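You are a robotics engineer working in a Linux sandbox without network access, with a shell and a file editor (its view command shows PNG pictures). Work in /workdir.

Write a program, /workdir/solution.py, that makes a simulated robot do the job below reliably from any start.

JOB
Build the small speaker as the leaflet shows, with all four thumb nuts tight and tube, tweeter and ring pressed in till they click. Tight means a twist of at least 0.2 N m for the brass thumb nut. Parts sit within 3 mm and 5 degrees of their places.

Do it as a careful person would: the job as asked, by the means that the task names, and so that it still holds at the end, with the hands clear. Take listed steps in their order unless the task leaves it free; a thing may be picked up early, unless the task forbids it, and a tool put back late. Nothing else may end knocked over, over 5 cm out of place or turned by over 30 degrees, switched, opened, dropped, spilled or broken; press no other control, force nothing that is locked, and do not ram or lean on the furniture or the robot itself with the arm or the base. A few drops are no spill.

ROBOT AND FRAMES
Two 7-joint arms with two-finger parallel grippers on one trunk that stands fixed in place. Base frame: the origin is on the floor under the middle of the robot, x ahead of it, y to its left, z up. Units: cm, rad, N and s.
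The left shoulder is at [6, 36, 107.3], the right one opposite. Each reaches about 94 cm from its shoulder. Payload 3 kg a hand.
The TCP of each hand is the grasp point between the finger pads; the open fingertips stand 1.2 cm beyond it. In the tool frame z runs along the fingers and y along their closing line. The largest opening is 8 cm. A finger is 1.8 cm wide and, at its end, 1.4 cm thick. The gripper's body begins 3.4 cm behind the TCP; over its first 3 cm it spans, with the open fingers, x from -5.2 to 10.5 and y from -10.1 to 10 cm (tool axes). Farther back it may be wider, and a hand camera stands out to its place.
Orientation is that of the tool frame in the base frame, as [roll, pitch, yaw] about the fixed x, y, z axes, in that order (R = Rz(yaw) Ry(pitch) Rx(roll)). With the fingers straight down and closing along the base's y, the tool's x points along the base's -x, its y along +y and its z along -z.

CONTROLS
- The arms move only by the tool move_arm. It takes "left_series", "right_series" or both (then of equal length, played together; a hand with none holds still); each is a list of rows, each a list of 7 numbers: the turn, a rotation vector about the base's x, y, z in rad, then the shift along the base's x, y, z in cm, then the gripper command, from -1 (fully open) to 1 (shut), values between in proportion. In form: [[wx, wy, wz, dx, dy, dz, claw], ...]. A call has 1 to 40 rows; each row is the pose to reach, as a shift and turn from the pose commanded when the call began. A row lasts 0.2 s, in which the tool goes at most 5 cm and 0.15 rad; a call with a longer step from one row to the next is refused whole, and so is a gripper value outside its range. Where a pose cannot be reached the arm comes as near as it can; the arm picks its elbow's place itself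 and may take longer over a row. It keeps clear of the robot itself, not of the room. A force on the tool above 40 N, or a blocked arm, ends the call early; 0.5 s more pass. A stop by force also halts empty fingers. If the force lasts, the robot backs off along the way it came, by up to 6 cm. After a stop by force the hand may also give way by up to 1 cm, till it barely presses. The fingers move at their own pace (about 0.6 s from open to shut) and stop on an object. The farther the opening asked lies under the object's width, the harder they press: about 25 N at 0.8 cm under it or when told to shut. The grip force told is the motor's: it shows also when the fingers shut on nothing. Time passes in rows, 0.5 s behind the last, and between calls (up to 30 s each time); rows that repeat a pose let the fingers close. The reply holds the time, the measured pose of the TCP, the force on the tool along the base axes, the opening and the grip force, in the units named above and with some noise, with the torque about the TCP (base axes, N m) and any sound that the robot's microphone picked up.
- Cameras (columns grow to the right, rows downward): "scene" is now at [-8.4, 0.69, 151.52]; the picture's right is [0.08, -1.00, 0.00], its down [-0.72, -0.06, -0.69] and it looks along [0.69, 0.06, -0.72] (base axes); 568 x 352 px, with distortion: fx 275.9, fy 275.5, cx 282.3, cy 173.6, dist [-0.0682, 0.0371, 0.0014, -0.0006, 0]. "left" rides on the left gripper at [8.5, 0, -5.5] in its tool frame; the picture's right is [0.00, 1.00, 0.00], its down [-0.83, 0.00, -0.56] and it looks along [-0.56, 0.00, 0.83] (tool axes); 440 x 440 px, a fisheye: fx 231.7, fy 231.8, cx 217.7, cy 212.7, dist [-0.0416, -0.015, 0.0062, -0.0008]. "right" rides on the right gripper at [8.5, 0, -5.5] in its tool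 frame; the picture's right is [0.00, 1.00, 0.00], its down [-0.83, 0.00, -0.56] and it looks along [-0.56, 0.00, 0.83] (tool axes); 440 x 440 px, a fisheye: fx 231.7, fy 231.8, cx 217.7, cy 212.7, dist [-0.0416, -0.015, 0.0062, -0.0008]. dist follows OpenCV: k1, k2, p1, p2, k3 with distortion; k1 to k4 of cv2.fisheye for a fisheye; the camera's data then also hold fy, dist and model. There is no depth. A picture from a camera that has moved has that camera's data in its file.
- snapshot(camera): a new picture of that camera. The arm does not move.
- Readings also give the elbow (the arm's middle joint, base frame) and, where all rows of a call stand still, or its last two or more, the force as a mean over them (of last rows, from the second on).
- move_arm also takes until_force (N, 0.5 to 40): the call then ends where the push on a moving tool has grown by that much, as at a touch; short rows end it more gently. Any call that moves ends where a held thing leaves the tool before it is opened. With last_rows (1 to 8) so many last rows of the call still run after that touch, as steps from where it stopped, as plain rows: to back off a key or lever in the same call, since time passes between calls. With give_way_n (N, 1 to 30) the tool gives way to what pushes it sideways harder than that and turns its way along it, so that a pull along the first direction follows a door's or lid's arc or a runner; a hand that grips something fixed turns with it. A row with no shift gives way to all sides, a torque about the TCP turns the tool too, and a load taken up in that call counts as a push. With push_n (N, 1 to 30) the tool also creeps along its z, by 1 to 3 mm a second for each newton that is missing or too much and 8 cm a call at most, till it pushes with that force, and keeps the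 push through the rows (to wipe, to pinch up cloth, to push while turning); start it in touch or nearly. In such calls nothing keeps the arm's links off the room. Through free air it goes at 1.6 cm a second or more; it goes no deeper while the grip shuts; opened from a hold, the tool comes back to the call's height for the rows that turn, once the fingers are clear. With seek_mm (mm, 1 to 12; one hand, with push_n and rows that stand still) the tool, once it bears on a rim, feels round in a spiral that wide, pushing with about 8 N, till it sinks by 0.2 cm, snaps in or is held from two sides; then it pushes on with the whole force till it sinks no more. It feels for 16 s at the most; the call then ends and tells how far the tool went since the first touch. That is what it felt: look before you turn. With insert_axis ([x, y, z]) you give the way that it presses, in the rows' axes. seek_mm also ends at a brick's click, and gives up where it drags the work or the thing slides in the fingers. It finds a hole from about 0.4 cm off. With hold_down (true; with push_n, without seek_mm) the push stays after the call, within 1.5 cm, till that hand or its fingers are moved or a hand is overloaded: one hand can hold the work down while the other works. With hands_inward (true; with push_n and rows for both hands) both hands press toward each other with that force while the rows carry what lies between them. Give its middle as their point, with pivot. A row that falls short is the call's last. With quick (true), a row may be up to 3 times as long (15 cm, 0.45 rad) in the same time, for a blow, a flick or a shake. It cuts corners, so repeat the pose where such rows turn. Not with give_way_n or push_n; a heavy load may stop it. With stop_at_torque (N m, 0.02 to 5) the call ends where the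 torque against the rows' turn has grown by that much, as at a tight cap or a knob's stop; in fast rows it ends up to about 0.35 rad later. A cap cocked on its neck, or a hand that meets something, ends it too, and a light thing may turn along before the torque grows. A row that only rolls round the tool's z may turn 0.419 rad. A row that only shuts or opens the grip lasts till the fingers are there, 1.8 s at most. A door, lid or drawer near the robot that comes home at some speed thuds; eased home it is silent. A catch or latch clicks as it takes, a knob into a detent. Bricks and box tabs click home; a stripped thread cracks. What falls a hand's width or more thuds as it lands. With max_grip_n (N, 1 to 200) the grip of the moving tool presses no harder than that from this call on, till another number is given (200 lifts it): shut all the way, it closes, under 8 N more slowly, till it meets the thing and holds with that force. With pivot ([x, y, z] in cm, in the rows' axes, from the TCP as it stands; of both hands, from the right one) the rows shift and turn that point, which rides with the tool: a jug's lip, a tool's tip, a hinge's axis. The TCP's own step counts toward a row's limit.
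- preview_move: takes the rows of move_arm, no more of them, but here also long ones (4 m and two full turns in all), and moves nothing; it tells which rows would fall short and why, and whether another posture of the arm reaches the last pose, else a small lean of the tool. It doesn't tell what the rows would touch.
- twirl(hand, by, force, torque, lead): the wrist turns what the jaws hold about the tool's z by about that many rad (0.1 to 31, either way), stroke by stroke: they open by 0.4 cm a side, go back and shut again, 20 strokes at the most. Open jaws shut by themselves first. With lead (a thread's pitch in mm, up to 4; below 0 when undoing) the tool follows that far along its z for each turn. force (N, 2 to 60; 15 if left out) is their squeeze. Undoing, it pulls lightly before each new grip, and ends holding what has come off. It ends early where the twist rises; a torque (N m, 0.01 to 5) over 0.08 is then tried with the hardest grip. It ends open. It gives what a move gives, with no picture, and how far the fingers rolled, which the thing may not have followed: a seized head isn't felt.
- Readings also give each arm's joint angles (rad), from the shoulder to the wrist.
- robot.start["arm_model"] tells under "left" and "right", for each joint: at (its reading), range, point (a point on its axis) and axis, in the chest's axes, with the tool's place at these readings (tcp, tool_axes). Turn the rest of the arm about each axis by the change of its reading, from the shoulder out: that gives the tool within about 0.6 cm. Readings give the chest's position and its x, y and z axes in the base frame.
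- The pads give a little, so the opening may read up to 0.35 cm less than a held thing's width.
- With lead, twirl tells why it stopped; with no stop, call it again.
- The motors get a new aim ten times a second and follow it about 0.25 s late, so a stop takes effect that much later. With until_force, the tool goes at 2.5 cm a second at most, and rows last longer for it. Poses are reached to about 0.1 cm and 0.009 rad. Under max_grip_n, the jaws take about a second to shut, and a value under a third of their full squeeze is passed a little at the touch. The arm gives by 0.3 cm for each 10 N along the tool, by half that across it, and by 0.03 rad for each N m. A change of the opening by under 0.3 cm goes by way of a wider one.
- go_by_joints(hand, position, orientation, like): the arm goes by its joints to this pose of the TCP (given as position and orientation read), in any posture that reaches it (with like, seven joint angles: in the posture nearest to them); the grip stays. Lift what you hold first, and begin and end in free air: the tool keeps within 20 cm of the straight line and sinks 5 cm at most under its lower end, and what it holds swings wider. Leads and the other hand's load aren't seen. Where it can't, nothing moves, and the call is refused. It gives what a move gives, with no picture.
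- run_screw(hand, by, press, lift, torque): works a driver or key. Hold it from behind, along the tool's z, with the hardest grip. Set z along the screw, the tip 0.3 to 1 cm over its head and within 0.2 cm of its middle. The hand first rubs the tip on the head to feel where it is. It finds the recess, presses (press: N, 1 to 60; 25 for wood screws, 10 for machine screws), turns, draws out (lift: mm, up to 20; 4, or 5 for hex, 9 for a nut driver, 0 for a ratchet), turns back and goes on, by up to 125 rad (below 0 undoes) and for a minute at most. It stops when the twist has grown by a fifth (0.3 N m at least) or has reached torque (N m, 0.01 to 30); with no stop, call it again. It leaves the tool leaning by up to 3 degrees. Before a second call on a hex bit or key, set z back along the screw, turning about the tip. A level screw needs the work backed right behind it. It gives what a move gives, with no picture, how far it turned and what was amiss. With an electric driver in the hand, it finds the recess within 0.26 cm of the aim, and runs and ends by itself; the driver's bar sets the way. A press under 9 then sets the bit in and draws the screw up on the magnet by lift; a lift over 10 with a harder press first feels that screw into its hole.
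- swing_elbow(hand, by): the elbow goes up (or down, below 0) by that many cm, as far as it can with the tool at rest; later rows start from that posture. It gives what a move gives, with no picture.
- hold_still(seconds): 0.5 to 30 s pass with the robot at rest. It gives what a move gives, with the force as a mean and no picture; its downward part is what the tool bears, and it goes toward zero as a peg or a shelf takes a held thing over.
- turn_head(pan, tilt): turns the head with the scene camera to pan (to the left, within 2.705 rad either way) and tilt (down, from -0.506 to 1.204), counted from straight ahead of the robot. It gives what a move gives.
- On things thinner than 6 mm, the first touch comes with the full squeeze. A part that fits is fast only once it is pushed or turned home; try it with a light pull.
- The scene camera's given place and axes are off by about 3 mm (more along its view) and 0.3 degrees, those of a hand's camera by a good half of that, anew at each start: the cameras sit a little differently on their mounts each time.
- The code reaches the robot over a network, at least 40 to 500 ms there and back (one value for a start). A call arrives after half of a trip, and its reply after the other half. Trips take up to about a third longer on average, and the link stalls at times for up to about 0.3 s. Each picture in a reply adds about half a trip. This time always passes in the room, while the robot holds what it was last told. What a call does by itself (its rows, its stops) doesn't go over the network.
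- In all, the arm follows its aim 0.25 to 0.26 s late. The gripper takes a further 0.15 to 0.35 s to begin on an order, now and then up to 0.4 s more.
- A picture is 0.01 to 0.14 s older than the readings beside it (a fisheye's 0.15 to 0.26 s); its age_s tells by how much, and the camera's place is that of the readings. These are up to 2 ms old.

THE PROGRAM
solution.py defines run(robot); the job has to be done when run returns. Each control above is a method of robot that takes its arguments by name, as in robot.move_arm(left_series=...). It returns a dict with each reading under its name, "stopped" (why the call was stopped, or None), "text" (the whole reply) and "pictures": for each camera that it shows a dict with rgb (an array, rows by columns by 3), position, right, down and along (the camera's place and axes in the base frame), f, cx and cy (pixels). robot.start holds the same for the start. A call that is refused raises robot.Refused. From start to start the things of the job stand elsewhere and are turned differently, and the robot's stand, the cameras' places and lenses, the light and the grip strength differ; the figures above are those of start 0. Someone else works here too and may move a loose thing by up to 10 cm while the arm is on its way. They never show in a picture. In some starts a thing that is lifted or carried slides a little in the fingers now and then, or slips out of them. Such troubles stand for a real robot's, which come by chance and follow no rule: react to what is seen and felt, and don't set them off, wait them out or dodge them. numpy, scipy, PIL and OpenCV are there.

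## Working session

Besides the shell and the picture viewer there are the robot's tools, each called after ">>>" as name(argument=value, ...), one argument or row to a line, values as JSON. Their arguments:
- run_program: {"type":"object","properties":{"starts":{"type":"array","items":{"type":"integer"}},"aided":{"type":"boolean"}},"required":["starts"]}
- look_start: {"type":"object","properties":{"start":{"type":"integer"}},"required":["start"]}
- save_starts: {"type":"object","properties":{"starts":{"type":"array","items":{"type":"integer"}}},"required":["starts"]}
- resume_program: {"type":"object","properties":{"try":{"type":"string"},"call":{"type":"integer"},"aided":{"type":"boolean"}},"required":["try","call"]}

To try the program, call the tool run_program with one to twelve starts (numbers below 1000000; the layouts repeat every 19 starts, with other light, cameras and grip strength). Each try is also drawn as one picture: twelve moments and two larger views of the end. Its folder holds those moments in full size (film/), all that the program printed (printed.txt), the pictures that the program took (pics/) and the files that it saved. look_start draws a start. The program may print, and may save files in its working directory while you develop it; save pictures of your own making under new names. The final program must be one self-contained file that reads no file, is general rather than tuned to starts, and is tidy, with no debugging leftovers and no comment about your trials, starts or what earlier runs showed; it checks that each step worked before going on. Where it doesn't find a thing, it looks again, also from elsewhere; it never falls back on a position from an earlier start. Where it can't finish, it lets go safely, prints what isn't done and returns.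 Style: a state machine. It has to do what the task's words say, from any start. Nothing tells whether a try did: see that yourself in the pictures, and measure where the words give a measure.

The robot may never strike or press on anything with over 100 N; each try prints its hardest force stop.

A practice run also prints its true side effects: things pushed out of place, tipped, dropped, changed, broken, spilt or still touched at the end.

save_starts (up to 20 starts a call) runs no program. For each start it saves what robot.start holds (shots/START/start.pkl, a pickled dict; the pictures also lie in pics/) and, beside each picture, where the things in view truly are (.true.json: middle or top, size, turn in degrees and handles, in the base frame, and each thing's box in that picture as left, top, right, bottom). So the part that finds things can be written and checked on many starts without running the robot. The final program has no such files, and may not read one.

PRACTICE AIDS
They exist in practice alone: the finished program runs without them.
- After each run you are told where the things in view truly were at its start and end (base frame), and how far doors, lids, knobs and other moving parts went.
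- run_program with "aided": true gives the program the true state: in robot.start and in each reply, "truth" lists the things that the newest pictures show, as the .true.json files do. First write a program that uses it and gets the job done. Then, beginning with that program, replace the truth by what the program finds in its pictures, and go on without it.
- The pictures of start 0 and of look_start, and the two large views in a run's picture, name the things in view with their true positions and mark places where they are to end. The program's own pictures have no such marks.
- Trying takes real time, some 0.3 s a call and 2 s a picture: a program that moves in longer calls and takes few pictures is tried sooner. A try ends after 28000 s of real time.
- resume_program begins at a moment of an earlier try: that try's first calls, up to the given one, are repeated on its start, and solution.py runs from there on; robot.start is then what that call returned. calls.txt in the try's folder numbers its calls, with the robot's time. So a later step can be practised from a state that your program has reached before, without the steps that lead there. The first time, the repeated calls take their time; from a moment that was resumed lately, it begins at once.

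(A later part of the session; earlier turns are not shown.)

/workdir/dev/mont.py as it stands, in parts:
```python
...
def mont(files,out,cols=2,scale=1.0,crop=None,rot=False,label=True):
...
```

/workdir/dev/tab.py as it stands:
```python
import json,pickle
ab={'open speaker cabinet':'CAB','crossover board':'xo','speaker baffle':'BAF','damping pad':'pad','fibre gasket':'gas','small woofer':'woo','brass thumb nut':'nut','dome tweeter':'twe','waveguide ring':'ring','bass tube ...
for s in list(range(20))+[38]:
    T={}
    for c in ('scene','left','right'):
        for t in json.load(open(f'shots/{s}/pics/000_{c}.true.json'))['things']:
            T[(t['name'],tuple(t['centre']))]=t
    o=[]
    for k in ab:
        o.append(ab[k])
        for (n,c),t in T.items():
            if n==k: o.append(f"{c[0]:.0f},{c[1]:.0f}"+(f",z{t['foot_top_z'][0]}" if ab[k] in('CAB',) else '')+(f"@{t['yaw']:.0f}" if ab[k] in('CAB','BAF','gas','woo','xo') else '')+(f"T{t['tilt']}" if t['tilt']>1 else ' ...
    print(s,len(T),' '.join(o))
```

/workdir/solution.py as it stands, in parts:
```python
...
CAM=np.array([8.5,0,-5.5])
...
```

>>> run_program(
  starts=[1,6],
  aided=true,
)

```text
start 1: the program ran to its end; ended at 58 s after 27 calls; force stops 0; side effects: none; picture: runs/008_start1/film.png
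truly, at the start (base frame, cm): open speaker cabinet middle [81.5, -7.7, 79.3], turned -90.0 degrees; crossover board middle [59.9, 33.4, 74.4], turned -29.0 degrees; speaker baffle middle [64.0, -7.7, 74.9], turned -90.0 degrees; damping pad middle [72.2, 23.6, 75.0], turned -90.0 degrees; fibre gasket middle [82.5, 24.8, 74.6], turned -90.0 degrees; small woofer middle [86.5, 14.7, 76.0], turned -106.0 degrees; damping pad middle [71.7, -29.1, 75.0], turned -139.0 degrees; fibre gasket middle [82.5, -40.2, 74.6], turned -90.0 degrees; small woofer middle [86.5, -30.5, 76.0], turned 75.0 degrees; brass thumb nut middle [54.9, -0.6, 73.7], turned -7.0 degrees; brass thumb nut middle [74.2, 31.7, 74.2], turned 6.0 degrees; brass thumb nut middle [73.9, -50.3, 73.7], turned 54.0 degrees; brass thumb nut middle [58.2, -44.5, 74.5], turned 67.0 degrees; dome tweeter middle [61.1, -51.0, 74.8], turned -14.0 degrees; waveguide ring middle [72.8, -39.3, 74.4], turned -91.0 degrees; bass tube middle [86.0, 34.1, 75.2], turned -87.0 degrees
truly, at the end (base frame, cm): open speaker cabinet middle [80.2, -0.1, 79.3], turned -91.0 degrees; crossover board middle [59.9, 33.4, 74.4], turned -29.0 degrees; speaker baffle middle [64.0, -7.7, 74.9], turned -90.0 degrees; damping pad middle [72.2, 23.6, 75.0], turned -90.0 degrees; fibre gasket middle [82.5, 24.8, 74.6], turned -90.0 degrees; small woofer middle [86.9, 16.7, 76.0], turned -91.0 degrees; damping pad middle [71.7, -29.1, 75.0], turned -139.0 degrees; fibre gasket middle [82.5, -40.2, 74.6], turned -90.0 degrees; small woofer middle [86.5, -30.5, 76.0], turned 75.0 degrees; brass thumb nut middle [54.9, -0.6, 73.7], turned -7.0 degrees; brass thumb nut middle [74.2, 31.7, 74.2], turned 6.0 degrees; brass thumb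 nut middle [73.9, -50.3, 73.7], turned 54.0 degrees; brass thumb nut middle [58.2, -44.5, 74.5], turned 67.0 degrees; dome tweeter middle [61.1, -51.0, 74.8], turned -14.0 degrees; waveguide ring middle [72.8, -39.3, 74.4], turned -91.0 degrees; bass tube middle [86.0, 34.1, 75.2], turned -87.0 degrees
{'stopped': None, 'text': 'right hand would fall short: row 8 (row 8: the arm is stretched; short by 1.2 cm and 0.0 rad; no clear posture reaches the last pose from here; it does with the tool turned by [0.0, -0.524, 0.0] rad about the base axes)', 'right hand would fall short': 'row 8 (row 8: the arm is stretched; short by 1.2 cm and 0.0 rad; no clear posture reaches the last pose from here; it does with the tool turned by [0.0, -0.524, 0.0] rad about the base axes)', 'pictures': {}}
83 [82.9, -35.99, 85.78] [3.142, 0.0, 3.14] [0.01, 0.969, -0.016, 1.122, 0.016, 1.051, -0.005] [0.2, 0.9, -0.1] 7.4 , tilt: [-0.136, 0.785]
85 [85.12, -35.93, 86.1] [3.142, 0.0, 3.142] [0.009, 1.089, -0.016, 0.895, 0.014, 1.157, -0.003] [0.5, 0.1, 0.1] 8.9 , tilt: [-0.136, 0.785]
86 [85.99, -35.95, 86.08] [3.142, 0.0, 3.14] [0.007, 1.166, -0.016, 0.756, 0.014, 1.22, -0.003] [-1.4, -0.5, 0.2] 10.4 , tilt: [-0.136, 0.785]
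86.5 [86.4, -35.96, 85.95] [-3.142, 0.0, -3.135] [0.005, 1.22, -0.014, 0.66, 0.014, 1.264, -0.01] [-1.2, 0.0, 0.2] 11.9 , tilt: [-0.136, 0.785]
87.5 [86.76, -36.0, 85.91] [-3.142, 0.002, -3.135] [0.005, 1.319, -0.017, 0.476, 0.017, 1.344, -0.01] [0.5, -0.6, 0.5] 13.3 , tilt: [-0.136, 0.785]
80 [80.05, -36.03, 86.04] [-3.142, 0.002, 3.14] [-0.023, 0.845, 0.031, 1.342, -0.03, 0.955, 0.016] [0.2, 0.6, 0.5] 15.4 , tilt: [-0.136, 0.785]
wall [ -0.12 -13.61  84.49] [81.26, -21.29, 83.04] [0.6, -0.1, 1.1] stopped in row 18 (right hand): the force on the tool changed by as much as was asked; the commanded pose now lies on the row's line, as far along as the tool got
mat [-14.85 -18.1   76.46] [66.64, -25.5, 75.01] [-0.2, 0.3, -0.1] stopped in row 16 (right hand): the force on the tool changed by as much as was asked; the commanded pose now lies on the row's line, as far along as the tool got
1.17 [-0.6, 0.0, 0.0]
[81.5, -19.28, 81.75] [0.4, -0.9, -1.7] [-0.29, 0.18, -0.08]
[81.5, -13.59, 81.87] [-2.1, -5.1, -3.2] [-0.08, -0.22, 0.07]
[80.01, -13.54, 81.77] [2.7, -0.9, -5.1] [-0.06, 0.12, -0.57]
77.3656017780304 Tue Dec 22 16:06:48 2026

start 6: the program ran to its end; ended at 54 s after 27 calls; force stops 0; side effects: none; picture: runs/008_start6/film.png
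truly, at the start (base frame, cm): open speaker cabinet middle [81.5, -2.7, 79.3], turned -90.0 degrees; crossover board middle [60.9, 30.8, 74.7], turned -74.0 degrees; speaker baffle middle [64.0, -2.7, 74.9], turned -90.0 degrees; damping pad middle [65.5, 18.3, 75.0], turned 104.0 degrees; fibre gasket middle [82.5, 29.8, 74.6], turned -90.0 degrees; small woofer middle [83.0, 18.8, 76.0], turned -87.0 degrees; damping pad middle [60.4, -36.5, 75.0], turned -100.0 degrees; fibre gasket middle [82.5, -35.2, 74.6], turned -90.0 degrees; small woofer middle [83.0, -24.2, 76.0], turned -93.0 degrees; brass thumb nut middle [55.7, 22.4, 74.1], turned 97.0 degrees; brass thumb nut middle [60.5, 40.6, 73.7], turned -162.0 degrees; brass thumb nut middle [73.3, -23.4, 74.5], turned 89.0 degrees; brass thumb nut middle [60.2, -43.6, 73.7], turned 125.0 degrees; dome tweeter middle [86.8, -44.0, 74.8], turned -153.0 degrees; waveguide ring middle [69.4, -37.8, 74.4], turned 152.0 degrees; bass tube middle [81.9, 39.4, 75.2], turned -99.0 degrees
truly, at the end (base frame, cm): open speaker cabinet middle [80.4, 5.0, 79.3], turned -91.0 degrees; crossover board middle [60.9, 30.8, 74.7], turned -74.0 degrees; speaker baffle middle [64.0, -2.7, 74.9], turned -90.0 degrees; damping pad middle [65.5, 18.3, 75.0], turned 104.0 degrees; fibre gasket middle [82.5, 29.8, 74.6], turned -90.0 degrees; small woofer middle [83.0, 21.9, 76.0], turned -91.0 degrees; damping pad middle [60.4, -36.5, 75.0], turned -100.0 degrees; fibre gasket middle [82.5, -35.2, 74.6], turned -90.0 degrees; small woofer middle [83.0, -24.2, 76.0], turned -93.0 degrees; brass thumb nut middle [55.7, 22.4, 74.1], turned 97.0 degrees; brass thumb nut middle [60.5, 40.6, 73.7], turned -162.0 degrees; brass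 thumb nut middle [73.3, -23.4, 74.5], turned 89.0 degrees; brass thumb nut middle [60.2, -43.6, 73.7], turned 125.0 degrees; dome tweeter middle [86.8, -44.0, 74.8], turned -153.0 degrees; waveguide ring middle [69.4, -37.8, 74.4], turned 152.0 degrees; bass tube middle [81.9, 39.4, 75.2], turned -99.0 degrees
{'stopped': None, 'text': 'right hand would fall short: row 8 (row 8: the arm is stretched; short by 1.2 cm and 0.0 rad; no clear posture reaches the last pose from here; it does with the tool turned by [0.0, -0.524, 0.0] rad about the base axes)', 'right hand would fall short': 'row 8 (row 8: the arm is stretched; short by 1.2 cm and 0.0 rad; no clear posture reaches the last pose from here; it does with the tool turned by [0.0, -0.524, 0.0] rad about the base axes)', 'pictures': {}}
83 [83.0, -36.01, 85.92] [-3.141, 0.0, 3.141] [-0.002, 0.97, 0.002, 1.115, -0.002, 1.056, 0.002] [-0.7, 0.3, -1.6] 6.3 , tilt: [-0.054, 0.777]
85 [85.04, -36.04, 86.03] [-3.141, 0.0, 3.141] [-0.002, 1.084, 0.002, 0.904, -0.002, 1.152, 0.002] [-0.5, 0.3, -0.2] 7.7 , tilt: [-0.054, 0.777]
86 [86.0, -35.97, 86.0] [-3.141, 0.0, 3.141] [0.0, 1.166, 0.002, 0.756, -0.002, 1.22, 0.002] [0.7, 0.6, -1.2] 9.2 , tilt: [-0.054, 0.777]
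86.5 [86.45, -36.0, 85.99] [-3.141, 0.0, 3.141] [0.0, 1.227, 0.002, 0.644, -0.002, 1.271, 0.002] [-0.1, -0.3, -0.3] 10.6 , tilt: [-0.054, 0.777]
87.5 [86.76, -36.03, 86.01] [-3.141, 0.002, 3.141] [-0.002, 1.339, 0.002, 0.438, -0.002, 1.363, 0.002] [-0.1, -0.1, -0.1] 11.8 , tilt: [-0.054, 0.777]
80 [80.02, -35.98, 85.97] [-3.141, 0.0, 3.141] [0.0, 0.845, 0.0, 1.342, 0.0, 0.955, 0.002] [0.4, 0.3, 0.3] 13.9 , tilt: [-0.054, 0.777]
wall [ 8.000e-02 -1.359e+01  8.451e+01] [81.57, -16.36, 83.01] [0.3, -0.6, 0.0] stopped in row 17 (right hand): the force on the tool changed by as much as was asked; the commanded pose now lies on the row's line, as far along as the tool got
mat [-15.1  -17.96  76.41] [66.5, -20.71, 75.02] [-0.4, -1.3, 0.2] stopped in row 17 (right hand): the force on the tool changed by as much as was asked; the commanded pose now lies on the row's line, as far along as the tool got
1.19 [0.2, 1.0, 1.3]
[81.49, -14.53, 81.82] [-1.1, -4.4, 1.4] [0.12, -0.23, 0.02]
[81.52, -8.54, 81.84] [-1.6, -6.6, 2.4] [0.01, -0.05, -0.13]
[80.11, -8.38, 81.83] [3.5, -1.1, 0.2] [-0.06, -0.21, -0.66]
72.27386045455933 Tue Dec 22 16:06:47 2026
```

```bash
cd /workdir; mkdir -p dev/src
cat > dev/src/10_geometry.py <<'E'
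import itertools
import math

import cv2
import numpy as np
from scipy import ndimage
from scipy.spatial.transform import Rotation

cv2.setNumThreads(1)

# ---------------------------------------------------------------- geometry

EX, EY, UP = np.eye(3)


def turn(vector):
    return cv2.Rodrigues(np.asarray(vector, float))[0]


def turn_of(matrix):
    return Rotation.from_matrix(matrix).as_rotvec()


def norm(v):
    return float(np.linalg.norm(v))


def unit(v):
    return v / (np.linalg.norm(v, axis=-1, keepdims=True) + 1e-12)


def flat(v):
    return np.array([v[0], v[1], 0.0])


def wrap(angle, period=2 * math.pi):
    return (angle + period / 2) % period - period / 2


def swing(a, b):
    """The shortest rotation vector that takes direction a to direction b."""
    axis = np.cross(a, b)
    return unit(axis) * math.atan2(norm(axis), a @ b)


class Pose:
    """A rigid placement: position p (cm) and rotation matrix R."""

    def __init__(self, p=(0, 0, 0), R=None):
        self.p = np.array(p, float)
        self.R = np.eye(3) if R is None else R

    def __matmul__(self, other):
        return Pose(self.p + self.R @ other.p, self.R @ other.R)

    def __call__(self, points):
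        return np.asarray(points, float) @ self.R.T + self.p

    def local(self, points):
        return (np.asarray(points, float) - self.p) @ self.R

    def inverse(self):
        return Pose(-self.p @ self.R, self.R.T)

    def shifted(self, by):
        return Pose(self.p + by, self.R)

    def turned(self, by):
        return Pose(self.p, turn(by) @ self.R)

    def at_height(self, z):
        return Pose([self.p[0], self.p[1], z], self.R)

    def levelled(self):
        return self.turned(swing(self.axis, UP))

    def angle_to(self, other):
        return math.acos(min(1.0, max(-1.0, (np.sum(self.R * other.R) - 1) / 2)))

    def toward(self, other, share):
        return Pose(self.p + (other.p - self.p) * share, turn(turn_of(other.R @ self.R.T) * share) @ self.R)

    @property
    def axis(self):
        return self.R[:, 2]

    @property
    def yaw(self):
        return math.atan2(self.R[1, 0], self.R[0, 0])

    @property
    def tilt(self):
        return math.acos(min(1.0, max(-1.0, self.R[2, 2])))


def standing(p, yaw=0.0):
    return Pose(p, turn(UP * yaw))


E
cat > dev/collect.py <<'E'
import pickle
DOWN=np.diag([-1.,1,-1]); SH={'left':np.array([6,36,107.3]),'right':np.array([6,-36,107.3])}; CAM=np.array([8.5,0,-5.5])
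def tool(p,yaw=0,lean=0): return Pose(p,turn(UP*yaw)@turn(-EY*lean)@DOWN)
def stretch(h,P):
    F=P.p-20.7*P.axis-SH[h]; a=F@P.axis; return math.hypot(a,norm(F-a*P.axis)-8.8)
def run(robot):
    st={'r':robot.start}; D=[]; rng=np.random.default_rng(int(robot.start['left_position'][0]*100)); TR={}
    def pose(h): return Pose(st['r'][h+'_position'],Rotation.from_euler('xyz',st['r'][h+'_orientation']).as_matrix())
    def go(h,*W):
        a=P0=pose(h); rows=[]
        for P in W:
            n=int(max(1,np.ceil(norm(P.p-a.p)/4),np.ceil(a.angle_to(P)/0.14)))
            for i in range(1,n+1):
                q=a.toward(P,i/n); rows.append([*map(float,turn_of(q.R@P0.R.T)),*map(float,q.p-P0.p),-1])
            a=P
        st['r']=r=robot.move_arm(**{h+'_series':rows+rows[-1:]})
        if r['stopped']: print(r['stopped'])
    def snap(c,tag,goal=None):
        r=robot.snapshot(camera=c); p=r['pictures'][c]; p['tag']=tag; p['truth']=r['truth']; p['reading']={k:v for k,v in st['r'].items() if k not in('pictures','text','truth','arm_model')}
        if goal: p['goal']=(goal.p,goal.R)
        D.append(p); return r['truth']
    go('left',tool([42,40,108])); go('right',tool([42,-40,108])); T=snap('scene','scene')
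    cab=np.array([t for t in T if 'cabinet' in t['name']][0]['centre']); baf=np.array([t for t in T if 'baffle' in t['name']][0]['centre'])
    for h,s in (('left',1),('right',-1)):
        for yaw,lean,off in [(0,-0.45,(0,0,21)),(0,0.15,(-14,0,19)),(-1.3*s,-0.2,(-2,6*s,21)),(-2.6*s,-0.2,(6,3*s,22)),(-0.5*s,0,(6,0,24))]:
            P=tool([0,0,0],yaw,lean); P=P.shifted(baf+off-P(CAM)); go(h,P); snap(h,'calib',P)
        for dx,dy,z in [(-12,20,100),(-3,33,99),(-12,44,100),(-21,33,102)]:
            P=tool([cab[0]+dx,cab[1]+s*dy,z]); go(h,P); snap(h,'survey',P)
        for i,t in enumerate(T):
            c=np.array(t['centre'])
            if (c[1]-cab[1])*s<3: continue
            az=math.atan2(c[1]-36*s,c[0]-6); yaw=az+rng.uniform(-0.5,0.5)
            z=max(t['foot_top_z'][1]+4.5,84 if abs(c[1]-cab[1])<28 and c[0]>cab[0]-16 else 81)
            first=True
            for off in ([4,4*s,3.5],[0,0,0]):
                p=np.array([c[0],c[1],z])+turn(UP*yaw)@off
                for lean in np.arange(0,0.8,0.05):
                    P=tool(p+UP*lean*6,yaw,lean)
                    if stretch(h,P)<70.5: break
                a=pose(h)
                go(h,*([a.at_height(max(a.p[2],88)),P.at_height(max(88,P.p[2]))] if first else []),P); first=False; snap(h,('part',t['name'],t['centre']),P)
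        go(h,pose(h).shifted([-3,0,10]),tool([42,40*s,108]))
    pickle.dump(D,open('D.pkl','wb'))
E
cat dev/src/10_geometry.py dev/collect.py > solution.py
```

```text
(no output)
```

>>> run_program(
  starts=[0,20,41,61,81,101,121,146,166,182,202,217],
  aided=true,
)

```text
start 0: the program ran to its end; ended at 111 s after 97 calls; force stops 0; side effects: none; picture: runs/009_start0/film.png
truly, at the start (base frame, cm): open speaker cabinet middle [76.5, 7.3, 79.3], turned -90.0 degrees; crossover board middle [66.1, 37.7, 74.7], turned 79.0 degrees; speaker baffle middle [59.0, 7.3, 74.9], turned -90.0 degrees; damping pad middle [73.0, 48.5, 74.7], turned -139.0 degrees; fibre gasket middle [77.5, 39.8, 74.6], turned -90.0 degrees; small woofer middle [78.0, 28.8, 76.0], turned -87.0 degrees; damping pad middle [64.1, -17.7, 75.0], turned -7.0 degrees; fibre gasket middle [77.5, -25.2, 74.6], turned -90.0 degrees; small woofer middle [78.0, -14.2, 76.0], turned -93.0 degrees; brass thumb nut middle [64.9, 27.2, 74.5], turned -178.0 degrees; brass thumb nut middle [56.0, 27.2, 74.5], turned 44.0 degrees; brass thumb nut middle [67.8, -32.1, 73.7], turned 35.0 degrees; brass thumb nut middle [50.5, -12.2, 73.9], turned 152.0 degrees; dome tweeter middle [58.0, -33.8, 74.8], turned -24.0 degrees; waveguide ring middle [74.6, -32.0, 74.2], turned 2.0 degrees; bass tube middle [87.1, 35.3, 76.0], turned -168.0 degrees
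truly, at the end (base frame, cm): open speaker cabinet middle [76.5, 7.3, 79.3], turned -90.0 degrees; crossover board middle [66.1, 37.7, 74.7], turned 79.0 degrees; speaker baffle middle [59.0, 7.3, 74.9], turned -90.0 degrees; damping pad middle [73.0, 48.5, 74.7], turned -139.0 degrees; fibre gasket middle [77.5, 39.8, 74.6], turned -90.0 degrees; small woofer middle [78.0, 28.8, 76.0], turned -87.0 degrees; damping pad middle [64.1, -17.7, 75.0], turned -7.0 degrees; fibre gasket middle [77.5, -25.2, 74.6], turned -90.0 degrees; small woofer middle [78.0, -14.2, 76.0], turned -93.0 degrees; brass thumb nut middle [64.9, 27.2, 74.5], turned -178.0 degrees; brass thumb nut middle [56.0, 27.2, 74.5], turned 44.0 degrees; brass thumb nut middle [67.8, -32.1, 73.7], turned 35.0 degrees; brass thumb nut middle [50.5, -12.2, 73.9], turned 152.0 degrees; dome tweeter middle [58.0, -33.8, 74.8], turned -24.0 degrees; waveguide ring middle [74.6, -32.0, 74.2], turned 2.0 degrees; bass tube middle [87.1, 35.3, 76.0], turned -168.0 degrees

start 20: the program ran to its end; ended at 121 s after 97 calls; force stops 0; side effects: none; picture: runs/009_start20/film.png
truly, at the start (base frame, cm): open speaker cabinet middle [81.5, -7.7, 79.3], turned -90.0 degrees; crossover board middle [59.9, 33.4, 74.4], turned -29.0 degrees; speaker baffle middle [64.0, -7.7, 74.9], turned -90.0 degrees; damping pad middle [72.2, 23.6, 75.0], turned -90.0 degrees; fibre gasket middle [82.5, 24.8, 74.6], turned -90.0 degrees; small woofer middle [86.5, 14.7, 76.0], turned -106.0 degrees; damping pad middle [71.7, -29.1, 75.0], turned -139.0 degrees; fibre gasket middle [82.5, -40.2, 74.6], turned -90.0 degrees; small woofer middle [86.5, -30.5, 76.0], turned 75.0 degrees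; brass thumb nut middle [54.9, -0.6, 73.7], turned -7.0 degrees; brass thumb nut middle [74.2, 31.7, 74.2], turned 6.0 degrees; brass thumb nut middle [73.9, -50.3, 73.7], turned 54.0 degrees; brass thumb nut middle [58.2, -44.5, 74.5], turned 67.0 degrees; dome tweeter middle [61.1, -51.0, 74.8], turned -14.0 degrees; waveguide ring middle [72.8, -39.3, 74.4], turned -91.0 degrees; bass tube middle [86.0, 34.1, 75.2], turned -87.0 degrees
truly, at the end (base frame, cm): open speaker cabinet middle [81.5, -7.7, 79.3], turned -90.0 degrees; crossover board middle [59.9, 33.4, 74.4], turned -29.0 degrees; speaker baffle middle [64.0, -7.7, 74.9], turned -90.0 degrees; damping pad middle [72.2, 23.6, 75.0], turned -90.0 degrees; fibre gasket middle [82.5, 24.8, 74.6], turned -90.0 degrees; small woofer middle [86.5, 14.7, 76.0], turned -106.0 degrees; damping pad middle [71.7, -29.1, 75.0], turned -139.0 degrees; fibre gasket middle [82.5, -40.2, 74.6], turned -90.0 degrees; small woofer middle [86.5, -30.5, 76.0], turned 75.0 degrees; brass thumb nut middle [54.9, -0.6, 73.7], turned -7.0 degrees; brass thumb nut middle [74.2, 31.7, 74.2], turned 6.0 degrees; brass thumb nut middle [73.9, -50.3, 73.7], turned 54.0 degrees; brass thumb nut middle [58.2, -44.5, 74.5], turned 67.0 degrees; dome tweeter middle [61.1, -51.0, 74.8], turned -14.0 degrees; waveguide ring middle [72.8, -39.3, 74.4], turned -91.0 degrees; bass tube middle [86.0, 34.1, 75.2], turned -87.0 degrees

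start 41: the program ran to its end; ended at 147 s after 97 calls; force stops 0; side effects: none; picture: runs/009_start41/film.png
truly, at the start (base frame, cm): open speaker cabinet middle [81.5, 2.3, 79.3], turned -90.0 degrees; crossover board middle [86.8, 43.6, 73.9], turned -6.0 degrees; speaker baffle middle [64.0, 2.3, 74.9], turned -90.0 degrees; damping pad middle [72.1, 31.1, 75.0], turned 141.0 degrees; fibre gasket middle [82.5, 34.8, 74.6], turned -90.0 degrees; small woofer middle [73.7, 22.8, 76.0], turned 93.0 degrees; damping pad middle [67.8, -19.3, 75.0], turned 109.0 degrees; fibre gasket middle [82.5, -30.2, 74.6], turned -90.0 degrees; small woofer middle [84.1, -22.1, 76.0], turned 82.0 degrees; brass thumb nut middle [56.8, 21.3, 74.5], turned -1.0 degrees; brass thumb nut middle [58.9, 43.8, 73.7], turned 109.0 degrees; brass thumb nut middle [55.7, -22.3, 74.1], turned -15.0 degrees; brass thumb nut middle [56.7, -31.1, 74.5], turned -76.0 degrees; dome tweeter middle [68.8, -35.6, 75.6], turned -3.0 degrees; waveguide ring middle [83.1, -38.0, 73.6], turned -19.0 degrees; bass tube middle [58.4, 37.0, 76.0], turned -127.0 degrees
truly, at the end (base frame, cm): open speaker cabinet middle [81.5, 2.3, 79.3], turned -90.0 degrees; crossover board middle [86.8, 43.6, 73.9], turned -6.0 degrees; speaker baffle middle [64.0, 2.3, 74.9], turned -90.0 degrees; damping pad middle [72.1, 31.1, 75.0], turned 141.0 degrees; fibre gasket middle [82.5, 34.8, 74.6], turned -90.0 degrees; small woofer middle [73.7, 22.8, 76.0], turned 93.0 degrees; damping pad middle [67.8, -19.3, 75.0], turned 109.0 degrees; fibre gasket middle [82.5, -30.2, 74.6], turned -90.0 degrees; small woofer middle [84.1, -22.1, 76.0], turned 82.0 degrees; brass thumb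 nut middle [56.8, 21.3, 74.5], turned -1.0 degrees; brass thumb nut middle [58.9, 43.8, 73.7], turned 109.0 degrees; brass thumb nut middle [55.7, -22.3, 74.1], turned -15.0 degrees; brass thumb nut middle [56.7, -31.1, 74.5], turned -76.0 degrees; dome tweeter middle [68.8, -35.6, 75.6], turned -3.0 degrees; waveguide ring middle [83.1, -38.0, 73.6], turned -19.0 degrees; bass tube middle [58.4, 37.0, 76.0], turned -127.0 degrees

start 61: the program ran to its end; ended at 149 s after 97 calls; force stops 0; side effects: none; picture: runs/009_start61/film.png
truly, at the start (base frame, cm): open speaker cabinet middle [76.5, 2.3, 79.3], turned -90.0 degrees; crossover board middle [65.2, 42.9, 74.4], turned 159.0 degrees; speaker baffle middle [59.0, 2.3, 74.9], turned -90.0 degrees; damping pad middle [63.6, 30.4, 75.0], turned -29.0 degrees; fibre gasket middle [77.5, 34.8, 74.6], turned -90.0 degrees; small woofer middle [76.1, 25.1, 76.0], turned 95.0 degrees; damping pad middle [65.0, -19.2, 75.0], turned -86.0 degrees; fibre gasket middle [77.5, -30.2, 74.6], turned -90.0 degrees; small woofer middle [78.0, -19.2, 76.0], turned -93.0 degrees; brass thumb nut middle [50.0, 24.4, 73.7], turned 82.0 degrees; brass thumb nut middle [52.1, 44.5, 73.7], turned 7.0 degrees; brass thumb nut middle [50.1, -16.8, 74.2], turned 82.0 degrees; brass thumb nut middle [55.6, -39.8, 73.7], turned -51.0 degrees; dome tweeter middle [62.6, -27.0, 75.6], turned -107.0 degrees; waveguide ring middle [63.4, -36.5, 74.3], turned 18.0 degrees; bass tube middle [52.5, 35.0, 76.0], turned -78.0 degrees
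truly, at the end (base frame, cm): open speaker cabinet middle [76.5, 2.3, 79.3], turned -90.0 degrees; crossover board middle [65.2, 42.9, 74.4], turned 159.0 degrees; speaker baffle middle [59.0, 2.3, 74.9], turned -90.0 degrees; damping pad middle [63.6, 30.4, 75.0], turned -29.0 degrees; fibre gasket middle [77.5, 34.8, 74.6], turned -90.0 degrees; small woofer middle [76.1, 25.1, 76.0], turned 95.0 degrees; damping pad middle [65.0, -19.2, 75.0], turned -86.0 degrees; fibre gasket middle [77.5, -30.2, 74.6], turned -90.0 degrees; small woofer middle [78.0, -19.2, 76.0], turned -93.0 degrees; brass thumb nut middle [50.0, 24.4, 73.7], turned 82.0 degrees; brass thumb nut middle [52.1, 44.5, 73.7], turned 7.0 degrees; brass thumb nut middle [50.1, -16.8, 74.2], turned 82.0 degrees; brass thumb nut middle [55.6, -39.8, 73.7], turned -51.0 degrees; dome tweeter middle [62.6, -27.0, 75.6], turned -107.0 degrees; waveguide ring middle [63.4, -36.5, 74.3], turned 18.0 degrees; bass tube middle [52.5, 35.0, 76.0], turned -78.0 degrees

start 81: the program ran to its end; ended at 122 s after 97 calls; force stops 0; side effects: none; picture: runs/009_start81/film.png
truly, at the start (base frame, cm): open speaker cabinet middle [80.6, -4.4, 79.3], turned -89.0 degrees; crossover board middle [63.6, 39.9, 73.9], turned -160.0 degrees; speaker baffle middle [63.1, -4.6, 74.9], turned -89.0 degrees; damping pad middle [69.4, 14.4, 75.0], turned 168.0 degrees; fibre gasket middle [81.3, 28.1, 74.6], turned -89.0 degrees; small woofer middle [81.9, 17.1, 76.0], turned -86.0 degrees; damping pad middle [72.0, -40.3, 75.0], turned -10.0 degrees; fibre gasket middle [81.9, -36.9, 74.6], turned -89.0 degrees; small woofer middle [79.8, -26.3, 76.0], turned -175.0 degrees;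 brass thumb nut middle [76.0, 34.5, 74.0], turned 30.0 degrees; brass thumb nut middle [55.9, 22.9, 74.5], turned 19.0 degrees; brass thumb nut middle [55.2, -37.2, 74.1], turned 84.0 degrees; brass thumb nut middle [73.6, -33.5, 74.5], turned -75.0 degrees; dome tweeter middle [57.6, -22.8, 75.6], turned -102.0 degrees; waveguide ring middle [66.5, -27.3, 74.4], turned -114.0 degrees; bass tube middle [81.9, 38.8, 74.6], turned -164.0 degrees
truly, at the end (base frame, cm): open speaker cabinet middle [80.6, -4.4, 79.3], turned -89.0 degrees; crossover board middle [63.6, 39.9, 73.9], turned -160.0 degrees; speaker baffle middle [63.1, -4.6, 74.9], turned -89.0 degrees; damping pad middle [69.4, 14.4, 75.0], turned 168.0 degrees; fibre gasket middle [81.3, 28.1, 74.6], turned -89.0 degrees; small woofer middle [81.9, 17.1, 76.0], turned -86.0 degrees; damping pad middle [72.0, -40.3, 75.0], turned -10.0 degrees; fibre gasket middle [81.9, -36.9, 74.6], turned -89.0 degrees; small woofer middle [79.8, -26.3, 76.0], turned -175.0 degrees; brass thumb nut middle [76.0, 34.5, 74.0], turned 30.0 degrees; brass thumb nut middle [55.9, 22.9, 74.5], turned 19.0 degrees; brass thumb nut middle [55.2, -37.2, 74.1], turned 84.0 degrees; brass thumb nut middle [73.6, -33.5, 74.5], turned -75.0 degrees; dome tweeter middle [57.6, -22.8, 75.6], turned -102.0 degrees; waveguide ring middle [66.5, -27.3, 74.4], turned -114.0 degrees; bass tube middle [81.9, 38.8, 74.6], turned -164.0 degrees

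start 101: the program ran to its end; ended at 141 s after 97 calls; force stops 0; side effects: none; picture: runs/009_start101/film.png
truly, at the start (base frame, cm): open speaker cabinet middle [81.5, -2.7, 79.3], turned -90.0 degrees; crossover board middle [60.9, 30.8, 74.7], turned -74.0 degrees; speaker baffle middle [64.0, -2.7, 74.9], turned -90.0 degrees; damping pad middle [65.5, 18.3, 75.0], turned 104.0 degrees; fibre gasket middle [82.5, 29.8, 74.6], turned -90.0 degrees; small woofer middle [83.0, 18.8, 76.0], turned -87.0 degrees; damping pad middle [60.4, -36.5, 75.0], turned -100.0 degrees; fibre gasket middle [82.5, -35.2, 74.6], turned -90.0 degrees; small woofer middle [83.0, -24.2, 76.0], turned -93.0 degrees; brass thumb nut middle [55.7, 22.4, 74.1], turned 97.0 degrees; brass thumb nut middle [60.5, 40.6, 73.7], turned -162.0 degrees; brass thumb nut middle [73.3, -23.4, 74.5], turned 89.0 degrees; brass thumb nut middle [60.2, -43.6, 73.7], turned 125.0 degrees; dome tweeter middle [86.8, -44.0, 74.8], turned -153.0 degrees; waveguide ring middle [69.4, -37.8, 74.4], turned 152.0 degrees; bass tube middle [81.9, 39.4, 75.2], turned -99.0 degrees
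truly, at the end (base frame, cm): open speaker cabinet middle [81.5, -2.7, 79.3], turned -90.0 degrees; crossover board middle [60.9, 30.8, 74.7], turned -74.0 degrees; speaker baffle middle [64.0, -2.7, 74.9], turned -90.0 degrees; damping pad middle [65.5, 18.3, 75.0], turned 104.0 degrees; fibre gasket middle [82.5, 29.8, 74.6], turned -90.0 degrees; small woofer middle [83.0, 18.8, 76.0], turned -87.0 degrees; damping pad middle [60.4, -36.5, 75.0], turned -100.0 degrees; fibre gasket middle [82.5, -35.2, 74.6], turned -90.0 degrees; small woofer middle [83.0, -24.2, 76.0], turned -93.0 degrees; brass thumb nut middle [55.7, 22.4, 74.1], turned 97.0 degrees; brass thumb nut middle [60.5, 40.6, 73.7], turned -162.0 degrees; brass thumb nut middle [73.3, -23.4, 74.5], turned 89.0 degrees; brass thumb nut middle [60.2, -43.6, 73.7], turned 125.0 degrees; dome tweeter middle [86.8, -44.0, 74.8], turned -153.0 degrees; waveguide ring middle [69.4, -37.8, 74.4], turned 152.0 degrees; bass tube middle [81.9, 39.4, 75.2], turned -99.0 degrees

start 121: the program ran to its end; ended at 119 s after 97 calls; force stops 0; side effects: none; picture: runs/009_start121/film.png
truly, at the start (base frame, cm): open speaker cabinet middle [71.5, -2.7, 79.3], turned -90.0 degrees; crossover board middle [61.0, 39.2, 74.3], turned -130.0 degrees; speaker baffle middle [54.0, -2.7, 74.9], turned -90.0 degrees; damping pad middle [49.9, 17.0, 75.0], turned 70.0 degrees; fibre gasket middle [72.5, 29.8, 74.6], turned -90.0 degrees; small woofer middle [70.6, 21.2, 76.0], turned 108.0 degrees; damping pad middle [51.3, -23.7, 75.0], turned -5.0 degrees; fibre gasket middle [72.5, -35.2, 74.6], turned -90.0 degrees; small woofer middle [69.2, -23.9, 76.0], turned -56.0 degrees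; brass thumb nut middle [54.4, 28.3, 74.5], turned 120.0 degrees; brass thumb nut middle [68.4, 38.5, 73.7], turned 31.0 degrees; brass thumb nut middle [45.1, -29.4, 73.7], turned -11.0 degrees; brass thumb nut middle [56.3, -38.5, 74.5], turned -108.0 degrees; dome tweeter middle [71.6, -44.2, 74.8], turned 19.0 degrees; waveguide ring middle [51.5, -44.8, 73.6], turned -132.0 degrees; bass tube middle [74.4, 39.4, 75.2], turned 176.0 degrees
truly, at the end (base frame, cm): open speaker cabinet middle [71.5, -2.7, 79.3], turned -90.0 degrees; crossover board middle [61.0, 39.2, 74.3], turned -130.0 degrees; speaker baffle middle [54.0, -2.7, 74.9], turned -90.0 degrees; damping pad middle [49.9, 17.0, 75.0], turned 70.0 degrees; fibre gasket middle [72.5, 29.8, 74.6], turned -90.0 degrees; small woofer middle [70.6, 21.2, 76.0], turned 108.0 degrees; damping pad middle [51.3, -23.7, 75.0], turned -5.0 degrees; fibre gasket middle [72.5, -35.2, 74.6], turned -90.0 degrees; small woofer middle [69.2, -23.9, 76.0], turned -56.0 degrees; brass thumb nut middle [54.4, 28.3, 74.5], turned 120.0 degrees; brass thumb nut middle [68.4, 38.5, 73.7], turned 31.0 degrees; brass thumb nut middle [45.1, -29.4, 73.7], turned -11.0 degrees; brass thumb nut middle [56.3, -38.5, 74.5], turned -108.0 degrees; dome tweeter middle [71.6, -44.2, 74.8], turned 19.0 degrees; waveguide ring middle [51.5, -44.8, 73.6], turned -132.0 degrees; bass tube middle [74.4, 39.4, 75.2], turned 176.0 degrees

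start 146: the program ran to its end; ended at 139 s after 97 calls; force stops 0; side effects: none; picture: runs/009_start146/film.png
truly, at the start (base frame, cm): open speaker cabinet middle [76.5, 2.3, 79.3], turned -90.0 degrees; crossover board middle [60.3, 31.5, 74.7], turned -75.0 degrees; speaker baffle middle [59.0, 2.3, 74.9], turned -90.0 degrees; damping pad middle [62.8, 22.8, 75.0], turned 143.0 degrees; fibre gasket middle [77.5, 34.8, 74.6], turned -90.0 degrees; small woofer middle [81.1, 24.1, 76.0], turned 99.0 degrees; damping pad middle [53.9, -38.7, 74.7], turned 32.0 degrees; fibre gasket middle [77.5, -30.2, 74.6], turned -90.0 degrees; small woofer middle [78.0, -19.2, 76.0], turned -93.0 degrees; brass thumb nut middle [71.5, 28.0, 74.5], turned 2.0 degrees; brass thumb nut middle [62.1, 41.3, 74.0], turned 8.0 degrees; brass thumb nut middle [83.8, -38.8, 73.7], turned 0.0 degrees; brass thumb nut middle [88.9, -26.7, 74.2], turned 97.0 degrees; dome tweeter middle [65.5, -37.8, 75.1], turned -68.0 degrees; waveguide ring middle [65.5, -24.2, 74.4], turned -35.0 degrees; bass tube middle [54.2, 43.9, 75.2], turned 162.0 degrees
truly, at the end (base frame, cm): open speaker cabinet middle [76.5, 2.3, 79.3], turned -90.0 degrees; crossover board middle [60.3, 31.5, 74.7], turned -75.0 degrees; speaker baffle middle [59.0, 2.3, 74.9], turned -90.0 degrees; damping pad middle [62.8, 22.8, 75.0], turned 143.0 degrees; fibre gasket middle [77.5, 34.8, 74.6], turned -90.0 degrees; small woofer middle [81.1, 24.1, 76.0], turned 99.0 degrees; damping pad middle [53.9, -38.7, 74.7], turned 32.0 degrees; fibre gasket middle [77.5, -30.2, 74.6], turned -90.0 degrees; small woofer middle [78.0, -19.2, 76.0], turned -93.0 degrees; brass thumb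 nut middle [71.5, 28.0, 74.5], turned 2.0 degrees; brass thumb nut middle [62.1, 41.3, 74.0], turned 8.0 degrees; brass thumb nut middle [83.8, -38.8, 73.7], turned 0.0 degrees; brass thumb nut middle [88.9, -26.7, 74.2], turned 97.0 degrees; dome tweeter middle [65.5, -37.8, 75.1], turned -68.0 degrees; waveguide ring middle [65.5, -24.2, 74.4], turned -35.0 degrees; bass tube middle [54.2, 43.9, 75.2], turned 162.0 degrees

start 166: the program ran to its end; ended at 137 s after 97 calls; force stops 0; side effects: none; picture: runs/009_start166/film.png
truly, at the start (base frame, cm): open speaker cabinet middle [71.5, 2.3, 79.3], turned -90.0 degrees; crossover board middle [72.2, 44.9, 73.9], turned -55.0 degrees; speaker baffle middle [54.0, 2.3, 74.9], turned -90.0 degrees; damping pad middle [62.3, 25.5, 75.0], turned -47.0 degrees; fibre gasket middle [72.5, 34.8, 74.6], turned -90.0 degrees; small woofer middle [73.0, 23.8, 76.0], turned -87.0 degrees; damping pad middle [58.1, -40.6, 74.2], turned 10.0 degrees; fibre gasket middle [72.5, -30.2, 74.6], turned -90.0 degrees; small woofer middle [75.0, -19.0, 76.0], turned -65.0 degrees; brass thumb nut middle [45.6, 25.9, 74.1], turned 141.0 degrees; brass thumb nut middle [61.2, 39.5, 74.5], turned -41.0 degrees; brass thumb nut middle [56.6, -16.1, 74.5], turned 110.0 degrees; brass thumb nut middle [51.5, -37.9, 73.7], turned 34.0 degrees; dome tweeter middle [73.7, -38.3, 74.8], turned 151.0 degrees; waveguide ring middle [63.2, -28.7, 74.4], turned 3.0 degrees; bass tube middle [54.4, 44.8, 74.6], turned -9.0 degrees
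truly, at the end (base frame, cm): open speaker cabinet middle [71.5, 2.3, 79.3], turned -90.0 degrees; crossover board middle [72.2, 44.9, 73.9], turned -55.0 degrees; speaker baffle middle [54.0, 2.3, 74.9], turned -90.0 degrees; damping pad middle [62.3, 25.5, 75.0], turned -47.0 degrees; fibre gasket middle [72.5, 34.8, 74.6], turned -90.0 degrees; small woofer middle [73.0, 23.8, 76.0], turned -87.0 degrees; damping pad middle [58.1, -40.6, 74.2], turned 10.0 degrees; fibre gasket middle [72.5, -30.2, 74.6], turned -90.0 degrees; small woofer middle [75.0, -19.0, 76.0], turned -65.0 degrees; brass thumb nut middle [45.6, 25.9, 74.1], turned 141.0 degrees; brass thumb nut middle [61.2, 39.5, 74.5], turned -41.0 degrees; brass thumb nut middle [56.6, -16.1, 74.5], turned 110.0 degrees; brass thumb nut middle [51.5, -37.9, 73.7], turned 34.0 degrees; dome tweeter middle [73.7, -38.3, 74.8], turned 151.0 degrees; waveguide ring middle [63.2, -28.7, 74.4], turned 3.0 degrees; bass tube middle [54.4, 44.8, 74.6], turned -9.0 degrees

start 182: the program ran to its end; ended at 117 s after 97 calls; force stops 0; side effects: none; picture: runs/009_start182/film.png
truly, at the start (base frame, cm): open speaker cabinet middle [71.5, -7.7, 79.3], turned -90.0 degrees; crossover board middle [55.5, 30.5, 74.7], turned 145.0 degrees; speaker baffle middle [54.0, -7.7, 74.9], turned -90.0 degrees; damping pad middle [58.6, 17.1, 75.0], turned -170.0 degrees; fibre gasket middle [72.5, 24.8, 74.6], turned -90.0 degrees; small woofer middle [74.9, 15.6, 76.0], turned -118.0 degrees; damping pad middle [60.0, -29.2, 75.0], turned -86.0 degrees; fibre gasket middle [72.5, -40.2, 74.6], turned -90.0 degrees; small woofer middle [69.5, -30.3, 76.0], turned -5.0 degrees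; brass thumb nut middle [66.3, 35.2, 73.7], turned -128.0 degrees; brass thumb nut middle [51.9, 21.1, 74.5], turned 73.0 degrees; brass thumb nut middle [45.4, -25.4, 73.9], turned 173.0 degrees; brass thumb nut middle [49.0, -36.8, 74.5], turned -10.0 degrees; dome tweeter middle [46.3, -49.1, 74.8], turned -5.0 degrees; waveguide ring middle [58.3, -44.0, 74.4], turned 140.0 degrees; bass tube middle [47.1, 27.9, 76.0], turned -94.0 degrees
truly, at the end (base frame, cm): open speaker cabinet middle [71.5, -7.7, 79.3], turned -90.0 degrees; crossover board middle [55.5, 30.5, 74.7], turned 145.0 degrees; speaker baffle middle [54.0, -7.7, 74.9], turned -90.0 degrees; damping pad middle [58.6, 17.1, 75.0], turned -170.0 degrees; fibre gasket middle [72.5, 24.8, 74.6], turned -90.0 degrees; small woofer middle [74.9, 15.6, 76.0], turned -118.0 degrees; damping pad middle [60.0, -29.2, 75.0], turned -86.0 degrees; fibre gasket middle [72.5, -40.2, 74.6], turned -90.0 degrees; small woofer middle [69.5, -30.3, 76.0], turned -5.0 degrees; brass thumb nut middle [60.2, 35.0, 73.7], turned -129.0 degrees; brass thumb nut middle [51.9, 21.1, 74.5], turned 73.0 degrees; brass thumb nut middle [45.4, -25.4, 73.9], turned 173.0 degrees; brass thumb nut middle [49.0, -36.8, 74.5], turned -10.0 degrees; dome tweeter middle [46.3, -49.1, 74.8], turned -5.0 degrees; waveguide ring middle [58.3, -44.0, 74.4], turned 140.0 degrees; bass tube middle [47.1, 27.9, 76.0], turned -94.0 degrees

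start 202: the program ran to its end; ended at 140 s after 97 calls; force stops 0; side effects: none; picture: runs/009_start202/film.png
truly, at the start (base frame, cm): open speaker cabinet middle [81.5, 2.3, 79.3], turned -90.0 degrees; crossover board middle [69.0, 37.5, 74.7], turned -70.0 degrees; speaker baffle middle [64.0, 2.3, 74.9], turned -90.0 degrees; damping pad middle [69.2, 22.6, 75.0], turned 67.0 degrees; fibre gasket middle [82.5, 34.8, 74.6], turned -90.0 degrees; small woofer middle [83.0, 23.8, 76.0], turned -87.0 degrees; damping pad middle [75.6, -16.4, 75.0], turned -89.0 degrees; fibre gasket middle [82.5, -30.2, 74.6], turned -90.0 degrees; small woofer middle [86.3, -20.7, 76.0], turned -2.0 degrees; brass thumb nut middle [60.3, 36.5, 74.5], turned -66.0 degrees; brass thumb nut middle [57.4, 44.2, 73.7], turned 50.0 degrees; brass thumb nut middle [62.3, -22.3, 74.5], turned 77.0 degrees; brass thumb nut middle [55.8, -26.5, 74.1], turned -55.0 degrees; dome tweeter middle [63.2, -39.0, 74.8], turned 132.0 degrees; waveguide ring middle [70.5, -40.9, 73.6], turned -86.0 degrees; bass tube middle [78.0, 44.7, 75.2], turned -164.0 degrees
truly, at the end (base frame, cm): open speaker cabinet middle [81.5, 2.3, 79.3], turned -90.0 degrees; crossover board middle [69.0, 37.5, 74.7], turned -70.0 degrees; speaker baffle middle [64.0, 2.3, 74.9], turned -90.0 degrees; damping pad middle [69.2, 22.6, 75.0], turned 67.0 degrees; fibre gasket middle [82.5, 34.8, 74.6], turned -90.0 degrees; small woofer middle [83.0, 23.8, 76.0], turned -87.0 degrees; damping pad middle [75.6, -16.4, 75.0], turned -89.0 degrees; fibre gasket middle [82.5, -30.2, 74.6], turned -90.0 degrees; small woofer middle [86.3, -20.7, 76.0], turned -2.0 degrees; brass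 thumb nut middle [60.3, 36.5, 74.5], turned -66.0 degrees; brass thumb nut middle [57.4, 44.2, 73.7], turned 50.0 degrees; brass thumb nut middle [62.3, -22.3, 74.5], turned 77.0 degrees; brass thumb nut middle [55.8, -26.5, 74.1], turned -55.0 degrees; dome tweeter middle [63.2, -39.0, 74.8], turned 132.0 degrees; waveguide ring middle [70.5, -40.9, 73.6], turned -86.0 degrees; bass tube middle [78.0, 44.7, 75.2], turned -164.0 degrees

start 217: the program ran to its end; ended at 123 s after 97 calls; force stops 0; side effects: none; picture: runs/009_start217/film.png
truly, at the start (base frame, cm): open speaker cabinet middle [77.7, -2.3, 79.3], turned -90.0 degrees; crossover board middle [66.0, 36.4, 74.6], turned -93.0 degrees; speaker baffle middle [60.2, -2.5, 74.9], turned -90.0 degrees; damping pad middle [73.9, 38.9, 74.7], turned 16.0 degrees; fibre gasket middle [78.4, 30.2, 74.6], turned -90.0 degrees; small woofer middle [79.0, 19.2, 76.0], turned -87.0 degrees; damping pad middle [55.6, -22.1, 75.0], turned -88.0 degrees; fibre gasket middle [78.9, -34.8, 74.6], turned -90.0 degrees; small woofer middle [65.6, -24.7, 76.0], turned 96.0 degrees; brass thumb nut middle [65.2, 21.9, 74.5], turned -127.0 degrees; brass thumb nut middle [53.8, 26.8, 74.5], turned 9.0 degrees; brass thumb nut middle [49.1, -46.5, 73.7], turned 43.0 degrees; brass thumb nut middle [82.9, -43.5, 73.7], turned -6.0 degrees; dome tweeter middle [68.5, -44.4, 74.8], turned 160.0 degrees; waveguide ring middle [64.9, -32.7, 74.4], turned 132.0 degrees; bass tube middle [54.4, 33.5, 76.0], turned -126.0 degrees
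truly, at the end (base frame, cm): open speaker cabinet middle [77.7, -2.3, 79.3], turned -90.0 degrees; crossover board middle [66.0, 36.4, 74.6], turned -93.0 degrees; speaker baffle middle [60.2, -2.5, 74.9], turned -90.0 degrees; damping pad middle [73.9, 38.9, 74.7], turned 16.0 degrees; fibre gasket middle [78.4, 30.2, 74.6], turned -90.0 degrees; small woofer middle [79.0, 19.2, 76.0], turned -87.0 degrees; damping pad middle [55.6, -22.1, 75.0], turned -88.0 degrees; fibre gasket middle [78.9, -34.8, 74.6], turned -90.0 degrees; small woofer middle [65.6, -24.7, 76.0], turned 96.0 degrees; brass thumb nut middle [65.2, 21.9, 74.5], turned -127.0 degrees; brass thumb nut middle [53.8, 26.8, 74.5], turned 9.0 degrees; brass thumb nut middle [49.1, -46.5, 73.7], turned 43.0 degrees; brass thumb nut middle [82.9, -43.5, 73.7], turned -6.0 degrees; dome tweeter middle [68.5, -44.4, 74.8], turned 160.0 degrees; waveguide ring middle [64.9, -32.7, 74.4], turned 132.0 degrees; bass tube middle [54.4, 33.5, 76.0], turned -126.0 degrees
```

```bash
cd /workdir; ls -l --time-style=full-iso runs/009*/D.pkl runs/009*/solution.py | awk '{print $7,$9}' | cut -c1-8,19- | paste - - - -; df -h . | tail -1
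```

```text
16:14:39 runs/009_start0/D.pkl	16:11:34 runs/009_start0/solution.py	16:14:59 runs/009_start101/D.pkl	16:11:35 runs/009_start101/solution.py
16:14:01 runs/009_start121/D.pkl	16:10:33 runs/009_start121/solution.py	16:13:44 runs/009_start146/D.pkl	16:09:48 runs/009_start146/solution.py
16:13:37 runs/009_start166/D.pkl	16:09:50 runs/009_start166/solution.py	16:14:00 runs/009_start182/D.pkl	16:10:33 runs/009_start182/solution.py
16:14:04 runs/009_start20/D.pkl	16:10:34 runs/009_start20/solution.py	16:15:03 runs/009_start202/D.pkl	16:11:38 runs/009_start202/solution.py
16:14:50 runs/009_start217/D.pkl	16:11:37 runs/009_start217/solution.py	16:14:23 runs/009_start41/D.pkl	16:10:35 runs/009_start41/solution.py
16:13:45 runs/009_start61/D.pkl	16:09:48 runs/009_start61/solution.py	16:13:26 runs/009_start81/D.pkl	16:09:48 runs/009_start81/solution.py
/dev/vda        252G  2.0G   80G   3% /
```

```bash
cd /workdir/dev; cat > data.py <<'E'
import pickle,glob,numpy as np
ST=[0,20,41,61,81,101,121,146,166,182,202,217]
def load(s): return pickle.load(open(f'/workdir/runs/009_start{s}/D.pkl','rb'))
E
cat > b.py <<'E'
from data import *; from mont import mont
from scipy.spatial.transform import Rotation as Ro
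L=[];E=[];C=[]
for k,s in enumerate(ST):
    D=load(s); V=[p for p in D if p['tag']=='survey']; L.append(V[3 if k%2 else 7]['rgb'][:380][::-1,::-1,::-1].copy())
    for i,p in enumerate(D[1:]):
        h='left' if np.linalg.norm(p['reading']['left_position']-p['goal'][0])<np.linalg.norm(p['reading']['right_position']-p['goal'][0]) else 'right'
        R=Ro.from_euler('xyz',p['reading'][h+'_orientation']).as_matrix()
        E.append([*(p['reading'][h+'_position']-p['goal'][0]),*Ro.from_matrix(R@p['goal'][1].T).as_rotvec()])
        C.append([*((p['position']-p['reading'][h+'_position'])@R),*(p['along']@R),*(p['right']@R)])
np.set_printoptions(precision=4,suppress=True)
E=np.abs(E); print(np.median(E,0),E.max(0)); print(np.mean(C,0),np.std(C,0),np.std(C[:20],0))
print([(load(s)[1]['f'],load(s)[1]['cx']) for s in ST[:4]])
mont(L,'/tmp/m.png',4,0.95)
E
python b.py
```

```text
[0.06   0.07   0.065  0.0018 0.002  0.0021] [5.9595 3.77   1.7997 0.1015 0.038  0.8982]
[ 8.5064  0.0102 -5.4883 -0.5625 -0.0005  0.8268 -0.0002  1.      0.0005] [0.037  0.0403 0.0239 0.0011 0.0011 0.0007 0.001  0.     0.0012] [0.0345 0.0341 0.0252 0.0006 0.0011 0.0004 0.0007 0.     0.0012]
[(231.7, 217.7), (231.7, 217.7), (231.7, 217.7), (231.7, 217.7)]
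```

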